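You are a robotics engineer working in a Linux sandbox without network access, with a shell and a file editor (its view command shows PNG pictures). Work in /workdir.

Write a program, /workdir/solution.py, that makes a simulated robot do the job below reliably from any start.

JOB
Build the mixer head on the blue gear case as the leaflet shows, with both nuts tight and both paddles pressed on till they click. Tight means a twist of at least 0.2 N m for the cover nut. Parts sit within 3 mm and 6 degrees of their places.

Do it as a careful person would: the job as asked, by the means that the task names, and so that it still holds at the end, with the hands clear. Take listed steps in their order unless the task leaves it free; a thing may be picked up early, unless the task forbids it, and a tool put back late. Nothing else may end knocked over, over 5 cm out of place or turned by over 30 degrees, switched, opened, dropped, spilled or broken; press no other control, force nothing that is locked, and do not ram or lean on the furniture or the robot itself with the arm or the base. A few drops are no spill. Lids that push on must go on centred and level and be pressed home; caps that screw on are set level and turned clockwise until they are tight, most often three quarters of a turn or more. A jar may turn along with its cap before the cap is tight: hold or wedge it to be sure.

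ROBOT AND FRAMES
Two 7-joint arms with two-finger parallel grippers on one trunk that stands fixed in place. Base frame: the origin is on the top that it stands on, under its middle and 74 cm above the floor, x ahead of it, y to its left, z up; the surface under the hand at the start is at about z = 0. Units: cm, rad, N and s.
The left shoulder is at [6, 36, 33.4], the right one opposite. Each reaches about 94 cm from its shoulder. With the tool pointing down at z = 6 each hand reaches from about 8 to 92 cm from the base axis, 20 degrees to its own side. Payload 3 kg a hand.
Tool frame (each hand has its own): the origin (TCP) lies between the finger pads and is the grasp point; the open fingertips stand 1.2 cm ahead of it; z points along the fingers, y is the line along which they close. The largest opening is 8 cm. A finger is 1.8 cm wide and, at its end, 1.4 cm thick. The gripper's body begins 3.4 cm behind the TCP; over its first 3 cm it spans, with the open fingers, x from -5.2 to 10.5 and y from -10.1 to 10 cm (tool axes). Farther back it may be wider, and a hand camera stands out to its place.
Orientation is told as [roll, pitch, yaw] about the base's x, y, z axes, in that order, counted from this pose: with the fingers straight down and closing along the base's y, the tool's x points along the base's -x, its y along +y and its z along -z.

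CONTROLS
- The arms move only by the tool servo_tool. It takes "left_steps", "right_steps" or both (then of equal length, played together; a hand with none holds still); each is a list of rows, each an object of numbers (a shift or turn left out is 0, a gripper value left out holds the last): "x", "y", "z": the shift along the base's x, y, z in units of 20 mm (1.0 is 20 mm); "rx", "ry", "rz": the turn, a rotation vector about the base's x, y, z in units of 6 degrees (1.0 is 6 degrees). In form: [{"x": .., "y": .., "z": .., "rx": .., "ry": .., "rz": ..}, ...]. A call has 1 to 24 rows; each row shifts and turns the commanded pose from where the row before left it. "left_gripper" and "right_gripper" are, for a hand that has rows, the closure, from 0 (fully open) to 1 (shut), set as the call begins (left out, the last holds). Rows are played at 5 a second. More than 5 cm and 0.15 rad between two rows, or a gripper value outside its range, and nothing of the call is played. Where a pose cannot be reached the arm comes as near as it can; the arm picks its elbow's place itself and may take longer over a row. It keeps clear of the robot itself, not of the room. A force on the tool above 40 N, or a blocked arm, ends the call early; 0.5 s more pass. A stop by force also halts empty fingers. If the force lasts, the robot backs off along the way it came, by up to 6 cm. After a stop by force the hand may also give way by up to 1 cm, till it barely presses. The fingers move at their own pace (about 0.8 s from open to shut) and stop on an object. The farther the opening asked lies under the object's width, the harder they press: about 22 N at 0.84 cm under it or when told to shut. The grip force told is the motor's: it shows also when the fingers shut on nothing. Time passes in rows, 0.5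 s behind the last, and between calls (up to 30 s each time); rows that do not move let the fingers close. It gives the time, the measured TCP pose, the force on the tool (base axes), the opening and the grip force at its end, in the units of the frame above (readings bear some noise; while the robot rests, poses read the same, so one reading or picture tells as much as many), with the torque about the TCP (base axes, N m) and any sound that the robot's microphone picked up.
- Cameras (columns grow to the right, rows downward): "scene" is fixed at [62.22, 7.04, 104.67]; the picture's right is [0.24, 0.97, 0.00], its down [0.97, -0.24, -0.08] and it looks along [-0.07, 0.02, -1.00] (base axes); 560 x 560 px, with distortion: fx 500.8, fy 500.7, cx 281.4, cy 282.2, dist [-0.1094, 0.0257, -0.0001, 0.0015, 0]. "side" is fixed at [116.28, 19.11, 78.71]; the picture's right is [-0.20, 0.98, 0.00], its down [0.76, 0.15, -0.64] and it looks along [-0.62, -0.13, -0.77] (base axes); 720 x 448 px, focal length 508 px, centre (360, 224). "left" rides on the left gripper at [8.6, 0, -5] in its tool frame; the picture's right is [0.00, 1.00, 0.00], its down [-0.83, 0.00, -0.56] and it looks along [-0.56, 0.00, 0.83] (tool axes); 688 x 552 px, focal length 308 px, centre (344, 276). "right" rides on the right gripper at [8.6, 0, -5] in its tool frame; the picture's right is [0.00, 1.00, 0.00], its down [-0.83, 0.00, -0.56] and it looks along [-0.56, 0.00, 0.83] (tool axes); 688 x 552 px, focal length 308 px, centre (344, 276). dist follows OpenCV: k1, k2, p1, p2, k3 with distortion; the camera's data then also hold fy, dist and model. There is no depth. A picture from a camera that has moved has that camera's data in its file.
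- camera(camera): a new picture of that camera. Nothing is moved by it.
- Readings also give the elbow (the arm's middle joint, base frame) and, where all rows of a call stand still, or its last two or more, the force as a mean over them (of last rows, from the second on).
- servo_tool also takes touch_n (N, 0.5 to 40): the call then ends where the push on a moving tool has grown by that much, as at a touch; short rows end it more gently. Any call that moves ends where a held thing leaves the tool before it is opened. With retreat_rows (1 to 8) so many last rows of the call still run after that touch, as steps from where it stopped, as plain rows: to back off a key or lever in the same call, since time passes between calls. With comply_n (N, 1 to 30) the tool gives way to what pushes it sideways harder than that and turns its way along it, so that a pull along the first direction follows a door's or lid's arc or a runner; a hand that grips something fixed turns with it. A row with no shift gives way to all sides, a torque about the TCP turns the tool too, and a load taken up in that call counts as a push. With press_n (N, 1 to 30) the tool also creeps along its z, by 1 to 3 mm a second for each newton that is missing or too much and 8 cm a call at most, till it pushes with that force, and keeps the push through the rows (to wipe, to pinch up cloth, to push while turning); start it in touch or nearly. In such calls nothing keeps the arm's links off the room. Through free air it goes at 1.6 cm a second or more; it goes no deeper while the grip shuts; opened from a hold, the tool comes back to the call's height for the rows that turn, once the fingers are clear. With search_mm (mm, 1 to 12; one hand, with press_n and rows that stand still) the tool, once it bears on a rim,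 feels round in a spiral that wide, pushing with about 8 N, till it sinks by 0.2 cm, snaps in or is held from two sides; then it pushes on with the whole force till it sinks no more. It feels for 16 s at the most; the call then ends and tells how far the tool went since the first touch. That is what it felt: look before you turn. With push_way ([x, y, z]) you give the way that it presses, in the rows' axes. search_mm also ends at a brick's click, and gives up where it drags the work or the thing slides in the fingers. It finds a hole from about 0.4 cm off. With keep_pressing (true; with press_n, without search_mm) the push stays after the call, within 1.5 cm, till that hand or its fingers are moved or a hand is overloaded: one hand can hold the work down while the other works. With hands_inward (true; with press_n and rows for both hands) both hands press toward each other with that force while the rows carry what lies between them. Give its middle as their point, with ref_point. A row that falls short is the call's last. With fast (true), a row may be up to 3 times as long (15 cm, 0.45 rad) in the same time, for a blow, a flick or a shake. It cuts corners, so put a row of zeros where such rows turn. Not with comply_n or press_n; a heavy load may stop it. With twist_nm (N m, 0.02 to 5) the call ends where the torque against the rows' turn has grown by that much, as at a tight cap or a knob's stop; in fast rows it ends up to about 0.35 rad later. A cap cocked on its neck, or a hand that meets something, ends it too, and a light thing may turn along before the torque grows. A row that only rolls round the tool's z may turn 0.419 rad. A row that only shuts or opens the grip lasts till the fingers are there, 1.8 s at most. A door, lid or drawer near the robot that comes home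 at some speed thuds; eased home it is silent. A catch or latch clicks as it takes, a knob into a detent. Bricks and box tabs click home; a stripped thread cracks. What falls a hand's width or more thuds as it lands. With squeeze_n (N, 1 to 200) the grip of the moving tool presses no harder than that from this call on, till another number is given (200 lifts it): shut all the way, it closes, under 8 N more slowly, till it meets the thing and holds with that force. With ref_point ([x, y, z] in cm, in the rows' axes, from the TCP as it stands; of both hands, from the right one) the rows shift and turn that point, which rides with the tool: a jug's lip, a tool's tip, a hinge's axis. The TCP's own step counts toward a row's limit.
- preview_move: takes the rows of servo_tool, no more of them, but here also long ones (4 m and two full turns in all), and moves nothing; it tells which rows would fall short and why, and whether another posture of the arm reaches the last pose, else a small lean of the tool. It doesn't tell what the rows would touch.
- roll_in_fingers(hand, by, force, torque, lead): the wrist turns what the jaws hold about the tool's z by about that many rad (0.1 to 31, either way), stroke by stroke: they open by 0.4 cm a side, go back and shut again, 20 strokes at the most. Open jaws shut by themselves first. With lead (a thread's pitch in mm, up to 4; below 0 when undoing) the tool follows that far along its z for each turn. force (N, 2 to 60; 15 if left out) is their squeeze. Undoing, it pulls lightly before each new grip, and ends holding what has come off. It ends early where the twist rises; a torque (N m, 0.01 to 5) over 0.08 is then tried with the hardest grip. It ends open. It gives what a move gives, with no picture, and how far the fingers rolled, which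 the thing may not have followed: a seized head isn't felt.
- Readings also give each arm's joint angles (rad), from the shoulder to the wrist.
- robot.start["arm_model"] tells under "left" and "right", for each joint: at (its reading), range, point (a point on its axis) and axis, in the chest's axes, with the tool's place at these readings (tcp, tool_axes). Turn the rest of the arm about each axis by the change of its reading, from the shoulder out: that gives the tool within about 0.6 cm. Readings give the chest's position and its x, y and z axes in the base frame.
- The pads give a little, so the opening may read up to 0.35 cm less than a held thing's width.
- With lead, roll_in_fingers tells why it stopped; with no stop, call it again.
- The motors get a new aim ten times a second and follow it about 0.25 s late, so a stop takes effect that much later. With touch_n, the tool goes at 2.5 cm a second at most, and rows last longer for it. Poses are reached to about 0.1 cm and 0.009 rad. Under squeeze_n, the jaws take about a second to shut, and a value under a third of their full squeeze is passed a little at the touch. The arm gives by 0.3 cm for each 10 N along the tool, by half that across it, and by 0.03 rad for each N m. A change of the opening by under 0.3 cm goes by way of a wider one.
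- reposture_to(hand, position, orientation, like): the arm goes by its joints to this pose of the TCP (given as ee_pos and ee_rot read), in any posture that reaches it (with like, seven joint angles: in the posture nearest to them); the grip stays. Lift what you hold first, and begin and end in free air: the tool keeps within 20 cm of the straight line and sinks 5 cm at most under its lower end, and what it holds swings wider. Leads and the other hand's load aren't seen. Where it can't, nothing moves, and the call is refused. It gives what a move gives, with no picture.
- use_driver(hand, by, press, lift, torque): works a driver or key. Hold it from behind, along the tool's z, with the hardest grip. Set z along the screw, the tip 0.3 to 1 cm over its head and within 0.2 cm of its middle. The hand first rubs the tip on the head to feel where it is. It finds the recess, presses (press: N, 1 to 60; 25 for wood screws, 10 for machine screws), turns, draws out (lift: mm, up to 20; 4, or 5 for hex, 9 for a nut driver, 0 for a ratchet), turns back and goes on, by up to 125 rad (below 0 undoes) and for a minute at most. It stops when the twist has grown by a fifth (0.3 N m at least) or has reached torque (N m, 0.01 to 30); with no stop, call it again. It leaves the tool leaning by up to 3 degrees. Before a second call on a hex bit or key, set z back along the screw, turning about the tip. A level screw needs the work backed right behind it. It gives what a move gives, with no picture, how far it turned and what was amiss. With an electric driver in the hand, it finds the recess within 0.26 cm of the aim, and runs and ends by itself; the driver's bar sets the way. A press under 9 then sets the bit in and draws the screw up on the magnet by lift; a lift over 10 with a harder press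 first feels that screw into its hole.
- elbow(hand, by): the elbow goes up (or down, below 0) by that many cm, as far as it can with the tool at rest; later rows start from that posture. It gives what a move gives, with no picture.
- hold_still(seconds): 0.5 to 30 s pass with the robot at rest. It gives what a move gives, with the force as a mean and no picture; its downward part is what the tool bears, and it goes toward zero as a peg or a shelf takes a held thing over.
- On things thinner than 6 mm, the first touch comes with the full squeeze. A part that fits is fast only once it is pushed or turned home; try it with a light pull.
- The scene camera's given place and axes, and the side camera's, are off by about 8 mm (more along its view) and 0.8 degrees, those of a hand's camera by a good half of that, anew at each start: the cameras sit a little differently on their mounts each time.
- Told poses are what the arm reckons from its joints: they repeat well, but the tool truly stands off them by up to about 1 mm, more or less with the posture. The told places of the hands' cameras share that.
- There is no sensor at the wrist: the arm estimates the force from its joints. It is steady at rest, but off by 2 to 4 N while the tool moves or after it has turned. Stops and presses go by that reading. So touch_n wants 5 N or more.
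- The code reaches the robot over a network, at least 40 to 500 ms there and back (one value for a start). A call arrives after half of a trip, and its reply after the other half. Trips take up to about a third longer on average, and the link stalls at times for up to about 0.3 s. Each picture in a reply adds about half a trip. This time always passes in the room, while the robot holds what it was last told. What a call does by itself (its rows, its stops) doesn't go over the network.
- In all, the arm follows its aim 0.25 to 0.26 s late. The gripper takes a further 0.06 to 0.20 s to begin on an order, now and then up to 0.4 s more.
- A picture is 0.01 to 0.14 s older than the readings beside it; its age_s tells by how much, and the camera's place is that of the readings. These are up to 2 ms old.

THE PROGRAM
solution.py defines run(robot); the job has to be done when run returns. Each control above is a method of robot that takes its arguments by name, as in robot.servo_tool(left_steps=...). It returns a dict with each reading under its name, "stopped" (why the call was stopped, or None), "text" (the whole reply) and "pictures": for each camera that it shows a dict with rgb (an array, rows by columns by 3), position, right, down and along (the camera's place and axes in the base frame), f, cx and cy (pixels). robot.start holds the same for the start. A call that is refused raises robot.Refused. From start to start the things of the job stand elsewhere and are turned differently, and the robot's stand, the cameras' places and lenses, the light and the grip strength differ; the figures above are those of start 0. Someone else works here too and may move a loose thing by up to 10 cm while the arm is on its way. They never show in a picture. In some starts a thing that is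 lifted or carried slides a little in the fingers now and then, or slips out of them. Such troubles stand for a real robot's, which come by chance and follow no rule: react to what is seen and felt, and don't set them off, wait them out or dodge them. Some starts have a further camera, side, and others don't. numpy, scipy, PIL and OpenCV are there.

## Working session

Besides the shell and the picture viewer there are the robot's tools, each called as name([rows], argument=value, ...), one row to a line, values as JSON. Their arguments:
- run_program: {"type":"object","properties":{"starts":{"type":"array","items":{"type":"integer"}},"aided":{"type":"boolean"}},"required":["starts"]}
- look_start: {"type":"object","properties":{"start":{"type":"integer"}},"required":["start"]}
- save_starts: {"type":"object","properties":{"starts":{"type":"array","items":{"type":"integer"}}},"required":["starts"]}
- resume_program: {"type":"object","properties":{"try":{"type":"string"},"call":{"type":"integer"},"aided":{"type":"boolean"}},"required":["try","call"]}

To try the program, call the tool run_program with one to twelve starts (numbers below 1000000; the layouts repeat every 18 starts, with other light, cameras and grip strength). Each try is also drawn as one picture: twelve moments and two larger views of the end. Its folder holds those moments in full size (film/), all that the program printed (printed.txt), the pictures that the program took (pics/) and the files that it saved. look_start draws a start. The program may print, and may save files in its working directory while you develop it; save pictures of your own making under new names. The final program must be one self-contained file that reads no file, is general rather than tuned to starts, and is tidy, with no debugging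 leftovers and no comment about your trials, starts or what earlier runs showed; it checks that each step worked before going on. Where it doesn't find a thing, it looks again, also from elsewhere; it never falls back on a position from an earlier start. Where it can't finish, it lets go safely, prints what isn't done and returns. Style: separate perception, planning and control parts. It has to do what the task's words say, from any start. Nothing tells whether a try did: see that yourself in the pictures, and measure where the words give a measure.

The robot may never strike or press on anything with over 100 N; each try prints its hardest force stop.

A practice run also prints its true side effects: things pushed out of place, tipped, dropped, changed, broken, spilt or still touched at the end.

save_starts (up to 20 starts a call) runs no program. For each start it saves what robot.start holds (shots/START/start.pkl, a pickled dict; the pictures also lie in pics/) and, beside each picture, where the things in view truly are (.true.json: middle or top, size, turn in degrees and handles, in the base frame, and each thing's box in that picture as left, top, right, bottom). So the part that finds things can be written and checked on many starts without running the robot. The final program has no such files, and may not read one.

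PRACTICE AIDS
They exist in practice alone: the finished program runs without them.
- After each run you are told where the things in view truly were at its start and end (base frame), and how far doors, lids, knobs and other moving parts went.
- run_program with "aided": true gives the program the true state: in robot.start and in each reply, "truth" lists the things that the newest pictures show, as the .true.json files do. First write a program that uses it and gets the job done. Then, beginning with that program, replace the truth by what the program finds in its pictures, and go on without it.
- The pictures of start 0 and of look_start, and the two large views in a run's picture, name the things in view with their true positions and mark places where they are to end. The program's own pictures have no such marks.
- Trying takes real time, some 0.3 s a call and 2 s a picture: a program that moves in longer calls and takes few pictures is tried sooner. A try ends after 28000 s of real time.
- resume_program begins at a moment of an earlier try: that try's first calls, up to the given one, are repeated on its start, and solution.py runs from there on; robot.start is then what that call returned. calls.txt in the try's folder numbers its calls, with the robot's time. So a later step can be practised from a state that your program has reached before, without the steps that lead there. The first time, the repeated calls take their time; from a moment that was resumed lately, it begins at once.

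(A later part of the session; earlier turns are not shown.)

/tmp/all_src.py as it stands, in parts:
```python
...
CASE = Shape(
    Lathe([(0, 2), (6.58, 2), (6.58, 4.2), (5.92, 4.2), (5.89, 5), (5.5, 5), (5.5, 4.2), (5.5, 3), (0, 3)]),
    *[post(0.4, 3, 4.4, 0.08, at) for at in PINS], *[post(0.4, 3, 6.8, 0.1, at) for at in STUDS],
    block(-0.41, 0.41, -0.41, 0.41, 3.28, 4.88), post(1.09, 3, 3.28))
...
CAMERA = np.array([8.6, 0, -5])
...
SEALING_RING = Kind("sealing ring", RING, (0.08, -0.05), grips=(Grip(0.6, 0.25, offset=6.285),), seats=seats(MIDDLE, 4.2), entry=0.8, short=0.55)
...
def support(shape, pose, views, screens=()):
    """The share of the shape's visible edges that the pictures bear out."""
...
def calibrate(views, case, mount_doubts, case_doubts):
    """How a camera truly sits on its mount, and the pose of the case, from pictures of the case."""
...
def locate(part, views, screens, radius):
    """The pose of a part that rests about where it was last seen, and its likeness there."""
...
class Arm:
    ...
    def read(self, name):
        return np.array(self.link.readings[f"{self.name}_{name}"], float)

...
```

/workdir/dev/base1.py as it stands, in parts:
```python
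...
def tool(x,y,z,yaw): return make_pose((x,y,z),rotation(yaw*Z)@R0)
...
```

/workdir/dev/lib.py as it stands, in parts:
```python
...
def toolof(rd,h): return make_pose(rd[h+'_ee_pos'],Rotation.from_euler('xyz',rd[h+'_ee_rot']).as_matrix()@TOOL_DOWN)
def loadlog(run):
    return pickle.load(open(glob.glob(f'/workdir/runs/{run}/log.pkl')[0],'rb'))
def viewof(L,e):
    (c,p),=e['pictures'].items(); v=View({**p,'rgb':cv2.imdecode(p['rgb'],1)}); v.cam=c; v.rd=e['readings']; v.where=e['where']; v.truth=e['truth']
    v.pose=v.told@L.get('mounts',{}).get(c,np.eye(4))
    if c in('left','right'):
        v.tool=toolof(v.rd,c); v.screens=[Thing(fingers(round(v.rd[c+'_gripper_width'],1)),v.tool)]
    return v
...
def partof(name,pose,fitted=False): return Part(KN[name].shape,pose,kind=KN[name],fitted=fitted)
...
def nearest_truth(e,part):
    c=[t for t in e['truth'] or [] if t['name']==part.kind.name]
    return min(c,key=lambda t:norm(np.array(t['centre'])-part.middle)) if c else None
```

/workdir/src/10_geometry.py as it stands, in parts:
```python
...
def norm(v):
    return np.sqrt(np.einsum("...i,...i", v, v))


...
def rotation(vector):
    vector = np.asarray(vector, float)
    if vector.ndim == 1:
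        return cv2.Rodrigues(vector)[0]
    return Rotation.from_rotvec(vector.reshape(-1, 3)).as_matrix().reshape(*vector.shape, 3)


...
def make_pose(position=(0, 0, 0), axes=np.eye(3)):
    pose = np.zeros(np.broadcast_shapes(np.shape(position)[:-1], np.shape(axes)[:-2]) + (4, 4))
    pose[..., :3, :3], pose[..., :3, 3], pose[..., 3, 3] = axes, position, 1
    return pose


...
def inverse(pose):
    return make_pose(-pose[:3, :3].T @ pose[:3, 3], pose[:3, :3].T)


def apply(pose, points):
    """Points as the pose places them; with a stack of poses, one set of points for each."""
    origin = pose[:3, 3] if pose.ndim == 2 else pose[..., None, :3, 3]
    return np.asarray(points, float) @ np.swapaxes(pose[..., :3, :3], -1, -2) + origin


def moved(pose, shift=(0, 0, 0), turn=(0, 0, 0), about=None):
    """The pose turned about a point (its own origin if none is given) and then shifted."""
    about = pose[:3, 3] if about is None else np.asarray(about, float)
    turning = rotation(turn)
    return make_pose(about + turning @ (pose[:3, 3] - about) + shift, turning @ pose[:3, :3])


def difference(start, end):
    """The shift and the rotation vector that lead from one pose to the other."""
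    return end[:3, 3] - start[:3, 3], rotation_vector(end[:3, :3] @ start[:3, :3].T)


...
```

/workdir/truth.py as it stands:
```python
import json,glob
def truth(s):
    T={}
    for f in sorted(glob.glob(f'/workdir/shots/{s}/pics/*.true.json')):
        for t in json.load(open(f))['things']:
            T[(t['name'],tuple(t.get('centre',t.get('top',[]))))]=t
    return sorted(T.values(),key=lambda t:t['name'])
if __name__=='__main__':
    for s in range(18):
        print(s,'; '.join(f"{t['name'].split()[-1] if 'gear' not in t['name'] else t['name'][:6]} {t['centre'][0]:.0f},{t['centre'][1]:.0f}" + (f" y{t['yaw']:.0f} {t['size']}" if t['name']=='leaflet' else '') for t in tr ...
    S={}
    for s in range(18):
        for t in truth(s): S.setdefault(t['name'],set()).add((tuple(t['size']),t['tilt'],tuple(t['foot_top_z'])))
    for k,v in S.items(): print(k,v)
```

View /tmp/o2.png

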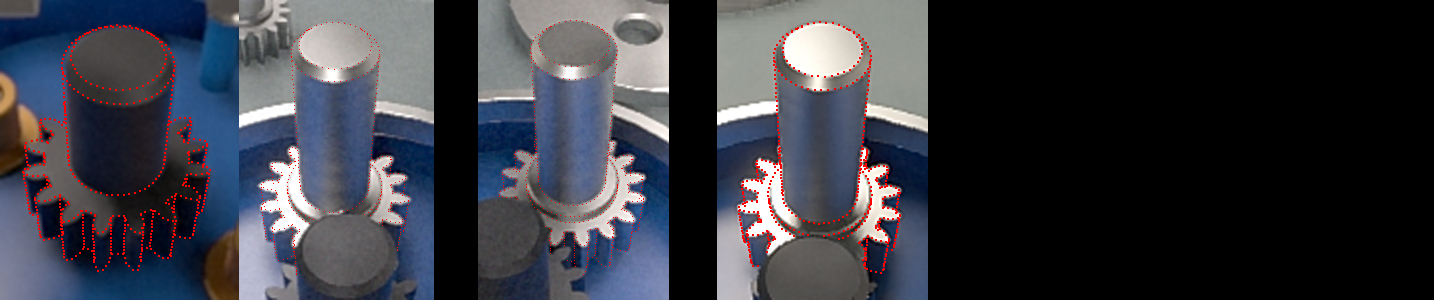

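```bash
cd /workdir && cat > /tmp/a.py <<'E'
exec(open('dev/lib.py').read())
np.set_printoptions(precision=3)
for r in ('010_start9','010_start7'):
  L=loadlog(r)
  for h in ('left','right'):
    D=[]
    for e in L['log']:
        if h in e['pictures']:
            p=e['pictures'][h]; told=make_pose(p['position'],Rotation.from_matrix(np.column_stack([p['right'],p['down'],p['along']])).as_matrix())
            D.append(inverse(toolof(e['readings'],h))@told)
    d=np.array([np.r_[difference(D[0],x)] for x in D]); print(r,h,len(D),np.mean(D,0)[:3,3],d.std(0),np.ptp(d,axis=0))
print({k:v for k,v in p.items() if k!='rgb'})
E
python3 /tmp/a.py
```

```text
010_start9 left 75 [ 8.639 -0.004 -5.122] [0.086 0.122 0.019 0.001 0.001 0.002] [0.313 0.36  0.09  0.005 0.005 0.008]
010_start9 right 32 [ 8.612  0.029 -5.094] [0.066 0.067 0.023 0.001 0.001 0.002] [0.196 0.23  0.102 0.005 0.005 0.008]
010_start7 left 23 [ 8.583  0.    -5.048] [0.103 0.103 0.015 0.001 0.001 0.001] [0.309 0.3   0.061 0.003 0.003 0.003]
010_start7 right 90 [ 8.627 -0.005 -5.095] [0.062 0.053 0.019 0.001 0.001 0.001] [0.227 0.199 0.091 0.005 0.004 0.005]
{'position': array([56.41,  3.72, 22.1 ]), 'right': array([ 0.181, -0.983, -0.   ]), 'down': array([-0.813, -0.15 ,  0.563]), 'along': array([-0.554, -0.102, -0.826]), 'f': 307.7, 'cx': 344.0, 'cy': 276.0, 'age_s': 0.037}
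```

```bash
cd /workdir && cat > /tmp/a.py <<'E'
exec(open('dev/lib.py').read())
np.set_printoptions(precision=4)
for r in ('010_start9','010_start7','010_start0','010_start11'):
  L=loadlog(r)
  for h in ('left','right'):
    T=[];C=[]
    for e in L['log']:
        if h in e['pictures']:
            p=e['pictures'][h]; C.append(make_pose(p['position'],Rotation.from_matrix(np.column_stack([p['right'],p['down'],p['along']])).as_matrix())); T.append(toolof(e['readings'],h))
    M0=inverse(T[0])@C[0]
    def res(x): return np.ravel([np.r_[difference(moved(t,x[:3],x[3:6])@M0@make_pose(x[6:9],rotation(x[9:])),c)]*(1,1,1,10,10,10) for t,c in zip(T,C)]).tolist()+(x[:6]*.01).tolist()
    x=least_squares(res,np.zeros(12)).x
    print(r,h,len(T),'base bias',x[:6],'mount',(M0@make_pose(x[6:9]))[:3,3],'res',np.reshape(res(x)[:-6],(-1,6)).std(0))
E
python3 /tmp/a.py
```

```text
010_start9 left 75 base bias [ 0.0013 -0.152   0.1163 -0.0006 -0.0006 -0.0005] mount [ 8.6188 -0.002  -5.0052] res [0.0181 0.0179 0.0192 0.0078 0.0068 0.0154]
010_start9 right 32 base bias [ 0.0478 -0.0842 -1.6877 -0.0007 -0.0003 -0.0848] mount [ 8.5832 -0.7237 -6.7817] res [0.0246 0.0247 0.0226 0.0067 0.0084 0.0205]
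010_start7 left 23 base bias [ 0.1359  0.0606 -0.4599  0.0005 -0.0006 -0.0391] mount [ 8.5641 -0.3332 -5.5073] res [0.0132 0.0158 0.0162 0.0053 0.0069 0.0074]
010_start7 right 90 base bias [ 0.0525  0.0627 -0.1629  0.0004 -0.0005 -0.0057] mount [ 8.6198 -0.0479 -5.2572] res [0.0178 0.0178 0.019  0.0068 0.0061 0.01  ]
010_start0 left 99 base bias [ 0.137  -0.0173  2.0514  0.0008  0.0004 -0.0299] mount [ 8.6149 -0.2541 -3.0662] res [0.0267 0.0201 0.0197 0.0072 0.0088 0.0178]
010_start0 right 18 base bias [ 0.0743  0.0315  0.7085  0.0006  0.0008 -0.033 ] mount [ 8.6154 -0.2868 -4.3937] res [0.011  0.0134 0.0141 0.0046 0.0056 0.0076]
010_start11 left 52 base bias [-0.1713  0.0832  0.1069  0.0006 -0.0004  0.0015] mount [ 8.6191  0.0048 -5.0339] res [0.0202 0.0222 0.0217 0.0069 0.0086 0.0102]
010_start11 right 68 base bias [-0.0928 -0.0119  0.0506  0.0007 -0.0001  0.0002] mount [ 8.6136  0.0183 -5.0598] res [0.0268 0.0275 0.0241 0.0089 0.009  0.0337]
```

```bash
cd /workdir && cat > /tmp/a.py <<'E'
exec(open('dev/lib.py').read())
np.set_printoptions(precision=3)
for r in sys.argv[1:]:
  L=loadlog(r)
  for h in ('left','right'):
    E=[e for e in L['log'] if h in e['pictures']]
    V=[viewof(L,e) for e in E if 'measure_case' in e['where']]
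    A=[(e,viewof(L,e)) for e in E if 'approach' in e['where'] and 'confirm' not in e['where']][1::2]
    for v in V+[v for _,v in A]: v.raw=v.told
    bias=np.mean([v.told[:3,3]-apply(v.tool,CAMERA) for v in V],0); R0=V[0].tool[:3,:3].T@V[0].told[:3,:3]
    print(r,h,'bias',bias)
    for mode in range(4):
        for v in V+[v for _,v in A]:
            v.told=[v.raw,moved(v.raw,-bias),make_pose(apply(v.tool,CAMERA),v.raw[:3,:3]),v.tool@make_pose(CAMERA,R0)][mode]; v.pose=v.told
        m,c=calibrate(V,L['case'],[0.6, 0.6, 0.9, 0.01, 0.01, 0.01], [2, 2, 0.05])
        for v in V+[v for _,v in A]: v.pose=v.told@m
        err=[]
        for e,v in A:
            P=[partof(*p) for p in e['state']['parts']]; p=min(P,key=lambda p:abs(norm((p.middle-v.tool[:3,3])[:2])-6.285*(p.kind is SEALING_RING))); P.remove(p); t=nearest_truth(e,p)
            pose,sc=locate(p,[v],P,.4)
            if t and sc>.4: err.append(pose[:2,3]-t['centre'][:2])
        print('   ',mode,c[:2,3],m[:3,3],'%.3f'%support(CASE,c,V),len(err),*([np.mean(err,0),np.std(err,0)] if err else []))
E
export OMP_NUM_THREADS=1; python3 /tmp/a.py 010_start9 010_start7 > /tmp/1.txt & python3 /tmp/a.py 010_start0 010_start11; wait; cat /tmp/1.txt
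```

```text
010_start0 left bias [ 0.131 -0.011  0.11 ]
    0 [59.107 -1.987] [ 0.13  -0.058  0.643] 0.796 13 [0.087 0.009] [0.033 0.06 ]
    1 [58.976 -1.976] [0.129 0.003 0.552] 0.796 13 [-0.045  0.019] [0.032 0.059]
    2 [58.975 -1.964] [0.158 0.073 0.522] 0.759 13 [-0.027  0.037] [0.047 0.039]
    3 [58.973 -1.992] [0.206 0.043 0.529] 0.791 13 [-0.033  0.034] [0.049 0.045]
010_start0 right bias [0.074 0.011 0.112]
    0 [59.102 -1.951] [-0.057 -0.217 -0.566] 0.812 1 [0.1   0.045] [0. 0.]
    1 [59.028 -1.961] [-0.058 -0.156 -0.658] 0.812 1 [0.026 0.035] [0. 0.]
    2 [59.027 -1.969] [-0.085 -0.153 -0.672] 0.808 1 [0.023 0.004] [0. 0.]
    3 [59.042 -1.983] [-0.128 -0.172 -0.68 ] 0.798 1 [ 0.026 -0.014] [0. 0.]
010_start11 left bias [-0.171  0.111  0.129]
    0 [50.84   2.123] [-0.198  0.282  0.074] 0.767 8 [-0.164  0.085] [0.036 0.026]
    1 [51.011  2.012] [-0.197  0.355 -0.033] 0.767 8 [ 0.016 -0.026] [0.042 0.026]
    2 [51.007  2.018] [-0.192  0.401 -0.042] 0.746 8 [0.031 0.013] [0.052 0.027]
    3 [51.008  2.011] [-0.277  0.335 -0.039] 0.753 8 [0.005 0.008] [0.034 0.027]
010_start11 right bias [-0.118 -0.014  0.115]
    0 [50.929  2.007] [0.241 0.241 0.119] 0.745 8 [-0.108  0.013] [0.033 0.039]
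    1 [51.046  2.021] [0.242 0.305 0.024] 0.745 8 [0.01  0.021] [0.027 0.033]
    2 [51.054  2.009] [0.277 0.366 0.007] 0.715 8 [-0.003  0.033] [0.046 0.06 ]
    3 [51.034  1.991] [0.275 0.277 0.003] 0.726 8 [-0.007  0.015] [0.028 0.042]
010_start9 left bias [-0.001 -0.135  0.119]
    0 [51.04   1.871] [ 0.064 -0.561  0.353] 0.780 11 [ 0.043 -0.131] [0.031 0.035]
    1 [51.042  2.005] [ 0.064 -0.494  0.255] 0.779 11 [0.042 0.001] [0.028 0.036]
    2 [51.036  2.009] [ 0.128 -0.489  0.234] 0.783 11 [0.035 0.018] [0.044 0.032]
    3 [51.026  2.025] [ 0.039 -0.508  0.237] 0.782 11 [0.019 0.027] [0.052 0.036]
010_start9 right bias [ 0.04  -0.061  0.083]
    0 [51.047  1.941] [-0.026 -0.208  0.511] 0.748 2 [ 0.054 -0.049] [0.051 0.011]
    1 [51.007  2.002] [-0.027 -0.161  0.442] 0.748 2 [0.015 0.014] [0.049 0.012]
    2 [51.004  2.007] [ 0.032 -0.21   0.438] 0.706 2 [0.008 0.025] [0.017 0.049]
    3 [50.998  2.031] [ 0.073 -0.23   0.434] 0.728 2 [-0.     0.032] [0.026 0.043]
010_start7 left bias [0.13  0.042 0.04 ]
    0 [51.145  2.058] [ 0.029 -0.353 -1.181] 0.817 1 [0.194 0.056] [0. 0.]
    1 [51.014  2.016] [ 0.029 -0.33  -1.214] 0.817 1 [0.064 0.014] [0. 0.]
    2 [51.014  2.011] [ 0.083 -0.32  -1.199] 0.813 1 [ 0.037 -0.011] [0. 0.]
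    3 [50.993  1.999] [ 0.062 -0.301 -1.197] 0.810 1 [ 0.021 -0.014] [0. 0.]
010_start7 right bias [0.047 0.06  0.107]
    0 [51.057  2.226] [0.152 0.045 0.291] 0.721 12 [0.059 0.198] [0.075 0.073]
    1 [51.01   2.166] [0.152 0.105 0.202] 0.721 12 [0.01  0.137] [0.073 0.072]
    2 [50.993  2.158] [0.111 0.067 0.2  ] 0.733 12 [0.02  0.137] [0.088 0.072]
    3 [50.979  2.135] [0.139 0.077 0.192] 0.735 12 [0.003 0.137] [0.073 0.067]
```

```bash
cd /workdir && cat dev/e8.py dev/n1.py; cut -c1-200 runs/019_start9/printed.txt | grep -v STOP | head -50; OMP_NUM_THREADS=1 python3 dev/n1.py 010_start0 010_start7 | cut -c1-400; ls runs/010_start0; python3 -c "
import pickle
L=pickle.load(open('runs/010_start7/log.pkl','rb'))
print(L['log'][-1]['readings'].keys(), L['log'][-1]['readings'].get('heard'))"
```

```text
def run(robot):
    link = Link(robot)
    arm = min([Arm(link, n) for n in ("left", "right")], key=lambda a: a.pose[2, 3])
    home = tool_pose([50.96, -2.42, 7.75, 0, 0, 0.8])
    def angle():
        T = link.call("camera", camera=arm.name)["truth"]
        n = [t for t in T if t["name"] == "cover nut"]; key = [k for k in n[0] if "mid" in k or "cent" in k][0]
        n = min(n, key=lambda t: norm(np.array(t[key])[:2] - arm.pose[:2, 3]))
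        return [v for k, v in n.items() if "turn" in k or "yaw" in k][0]
    def turn(by, rate, about=None, **k):
        s = arm.aim
        r = arm.play([moved(s, turn=-rate * (i + 1) * Z, about=about) for i in range(round(by / rate))], **k)
        if r["stopped"]: arm.aim = arm.pose
    def report(tag, a=True):
        print("RES", tag, a and angle(), arm.read("contact_force") @ arm.pose[:3, :3], arm.read("moment")[2], arm.opening, arm.read("grip_force"),
              (arm.pose - home)[:3, 3] @ arm.pose[:3, :3])
    def to(p):
        if arm.play(arm.eased([arm.place, arm.chain.place_of(p)], 1))["stopped"]: arm.aim = arm.pose
    def undo():
        arm.set_fingers(2.85); to(home); arm.set_fingers(0); turn(-0.6, -0.1); arm.set_fingers(2.85); print("RES   undone", angle()); to(home)
    undo()
    for i in range(8):
        arm.set_fingers(0); turn(0.6, 0.03 if i % 2 else 0.1); report("stroke"); arm.set_fingers(2.85); to(home)
    for i in range(3):
        arm.set_fingers(0); s = arm.aim
        arm.play([moved(s, turn=-(0.04 * k + 0.03 * (k % 2)) * Z) for k in range(1, 25)]); report("jerks"); arm.set_fingers(2.85); to(home)
    for i in range(2):
        arm.set_fingers(0); link.call("roll_in_fingers", hand=arm.name, by=1.0, force=60, torque=0.6); arm.aim = arm.pose; report("roll"); to(home)
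    for dy in (0.5, -0.5, 0.9, -0.9):
        arm.set_fingers(0); to(moved(home, dy * home[:3, 1])); turn(0.6, 0.05, home[:3, 3]); report("side %s" % dy)
        to(moved(home, turn=-0.6 * Z)); arm.set_fingers(2.85); to(home)
    print("RES", angle(), " " * 2500)
exec(open('/workdir/dev/lib.py').read())
for r in sys.argv[1:]:
    L=loadlog(r); print('==',r); prev=None; acc=0; out=[]
    for i,e in enumerate(L['log']):
        if 'screw_down' not in e['where'] and not (prev is not None and e['pictures']): continue
        rd=e['readings']
        if e['pictures']:
            h=list(e['pictures'])[0]
            n=[t for t in e['truth'] if t['name']=='cover nut']
            key=[k for k in n[0] if 'mid' in k or 'cent' in k][0] if n else None
            n=sorted(n,key=lambda t:norm(np.array(t[key])[:2]-rd[h+'_ee_pos'][:2]))
            if not n: continue
            y=[v for k,v in n[0].items() if 'turn' in k or 'yaw' in k][0]
            print('#%d'%(i+1),' | '.join(out),'  => hand %.0f nut %s'%(acc,None if prev is None else (prev-y)%360)); out=[]; acc=0
            prev=y if 'screw_down' in e['where'] else None
        elif 'twist_nm' in e['args']:
            h='left' if 'left_steps' in e['args'] else 'right'
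            t=-sum(s['rz'] for s in e['args'][h+'_steps'])*6; acc+=t
            out.append('%.0f %.2f%s g%.0f'%(t,rd[h+'_moment'][2],'*' if rd['stopped'] else '',rd[h+'_grip_force']))
RES   undone -89.0
RES stroke -113.0 [-1.09  4.37  3.7 ] -0.04 2.26 20.0 [0.05 0.02 0.03]
RES stroke -117.0 [-0.55  6.21  1.2 ] 0.01 2.26 19.8 [-0.02  0.02 -0.07]
RES stroke -118.0 [-1.2   5.98  1.91] -0.03 2.26 19.8 [-0.01  0.02  0.02]
RES stroke -119.0 [-1.34  5.14  1.5 ] 0.02 2.26 20.2 [ 0.03  0.03 -0.01]
RES stroke -119.0 [-2.02  5.    2.8 ] 0.13 2.28 19.8 [ 0.03  0.02 -0.03]
RES stroke -120.0 [-0.86  4.82  1.4 ] 0.13 2.26 20.3 [-0.03  0.03 -0.01]
RES stroke -120.0 [-1.5   3.98  3.8 ] -0.13 2.28 19.9 [-0.    0.02  0.03]
RES stroke -121.0 [-1.65  6.09  1.61] 0.0 2.28 20.1 [-0.    0.02  0.01]
RES jerks -122.0 [1.39 6.66 1.01] 0.13 2.24 19.7 [-0.01  0.05 -0.07]
RES jerks -122.0 [2.48 7.8  2.31] 0.02 2.24 19.7 [ 0.02  0.05 -0.01]
RES jerks -123.0 [3.58 6.01 1.42] 0.03 2.24 20.0 [-0.06  0.03  0.02]
RES roll -123.0 [ 1.52 -0.52  1.1 ] 0.0 3.44 0.2 [ 0.03 -0.19 -0.06]
RES roll -123.0 [-1.62  0.13  2.79] -0.13 3.42 0.0 [-0.13 -0.18  0.02]
RES side 0.5 -124.0 [-10.84 -13.73   4.05] -0.15 2.28 19.8 [-0.23  0.05 -0.17]
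RES side -0.5 -124.0 [-0.94 10.    4.07] 0.12 2.28 20.2 [-0.08  0.01  0.09]
RES side 0.9 -124.0 [-10.71 -23.25   6.12] 0.18 2.28 20.6 [-0.3   0.04 -0.29]
RES side -0.9 -124.0 [ 7.22 24.54 -1.43] 0.37 2.28 20.0 [ 0.15 -0.01  0.14]
RES -124.0                                                                                                                                                                                              
calls 99 pics 19 clock 686.0 real 239 in calls 239
== 010_start0
#264 139 0.14 g22   => hand 139 nut None
#269 281 0.43 g22   => hand 281 nut 280.0
#274 281 0.60 g22   => hand 281 nut 279.0
#279 281 0.52 g22   => hand 281 nut 281.0
#284 281 0.38 g22   => hand 281 nut 273.0
#289 281 0.55 g22   => hand 281 nut 280.0
#295 259 0.39 g22 | 22 0.00 g22   => hand 281 nut 281.0
#303 113 0.30 g22 | 57 0.22 g21 | 57 0.03 g22 | 53 -0.05 g22   => hand 281 nut 278.0
#312 57 0.12 g22 | 57 0.18 g22 | 57 0.25 g22 | 57 0.08 g22 | 52 0.12 g23   => hand 281 nut 82.0
#321 57 0.17 g22 | 57 0.20 g22 | 57 0.19 g22 | 57 0.05 g22 | 52 0.12 g22   => hand 281 nut 2.0
#330 57 0.27 g22 | 57 0.22 g22 | 57 0.18 g22 | 57 0.05 g22 | 52 0.06 g22   => hand 281 nut 2.0
#337 57 0.20* g23   => hand 57 nut 0.0
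#355 145 0.19 g22   => hand 145 nut None
#360 281 0.40 g22   => hand 281 nut 278.0
#365 281 0.36 g22   => hand 281 nut 281.0
#370 281 0.44 g22   => hand 281 nut 277.0
#375 281 0.42 g22   => hand 281 nut 278.0
#380 281 0.34 g22   => hand 281 nut 281.0
#385 281 0.44 g22   => hand 281 nut 277.0
#394 57 0.09 g22 | 57 0.14 g22 | 57 0.15 g22 | 57 0.00 g22 | 52 0.06 g22   => hand 281 nut 281.0
#402 57 0.11 g22 | 57 0.12* g22   => hand 115 nut 71.0
== 010_start7
#266 142 -0.34 g46   => hand 142 nut None
#271 281 -0.39 g45   => hand 281 nut 282.0
#276 281 -0.54 g45   => hand 281 nut 281.0
#281 281 -0.56 g45   => hand 281 nut 282.0
#286 281 -0.41 g45   => hand 281 nut 281.0
#291 281 -0.44 g45   => hand 281 nut 281.0
#296 281 -0.60 g44   => hand 281 nut 281.0
#301 281 -0.25 g45   => hand 281 nut 282.0
#309 70 -0.05 g45 | 57 -0.18* g45   => hand 128 nut 70.0
#327 160 -0.54 g45   => hand 160 nut None
#332 281 -0.44 g44   => hand 281 nut 281.0
#337 281 -0.54 g45   => hand 281 nut 281.0
#342 281 -0.37 g45   => hand 281 nut 281.0
#347 281 -0.45 g45   => hand 281 nut 281.0
#352 281 -0.20 g45   => hand 281 nut 282.0
#357 281 -0.30 g45   => hand 281 nut 278.0
#363 225 -0.14 g45 | 56 -0.21 g45   => hand 281 nut 281.0
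#372 57 0.34 g46 | 57 0.23 g45 | 57 0.11 g45 | 57 0.06 g45 | 52 0.18 g46   => hand 281 nut 60.0
#379 57 -0.24* g45   => hand 57 nut 0.0
calls.txt
film
film.png
log.pkl
pics
printed.txt
solution.py
dict_keys(['stopped', 'text', 'clock', 'left_ee_pos', 'left_ee_rot', 'left_contact_force', 'left_moment', 'left_gripper_width', 'left_grip_force', 'left_joint angles', 'left_elbow', 'right_ee_pos', 'right_ee_rot', 'right_contact_force', 'right_moment', 'right_gripper_width', 'right_grip_force', 'right_joint angles', 'right_elbow', 'chest position', 'chest axes', "left joints allow a turn about the tool's z of", "right joints allow a turn about the tool's z of", 'taken', 'every row is in reach', 'left_mean force', 'right_mean force', 'stopped in row 13 (left hand)', 'stopped in row 13 (right hand)', 'stopped in row 6 (right hand)', 'stopped in row 11 (right hand)', 'stopped in row 1 (right hand)', 'stopped in row 12 (right hand)', 'stops so far', 'stopped in row 5 (right hand)', 'stopped in row 14 (right hand)', 'stopped in row 3 (right hand)', 'stopped in row 7 (right hand)', 'heard']) snap
```

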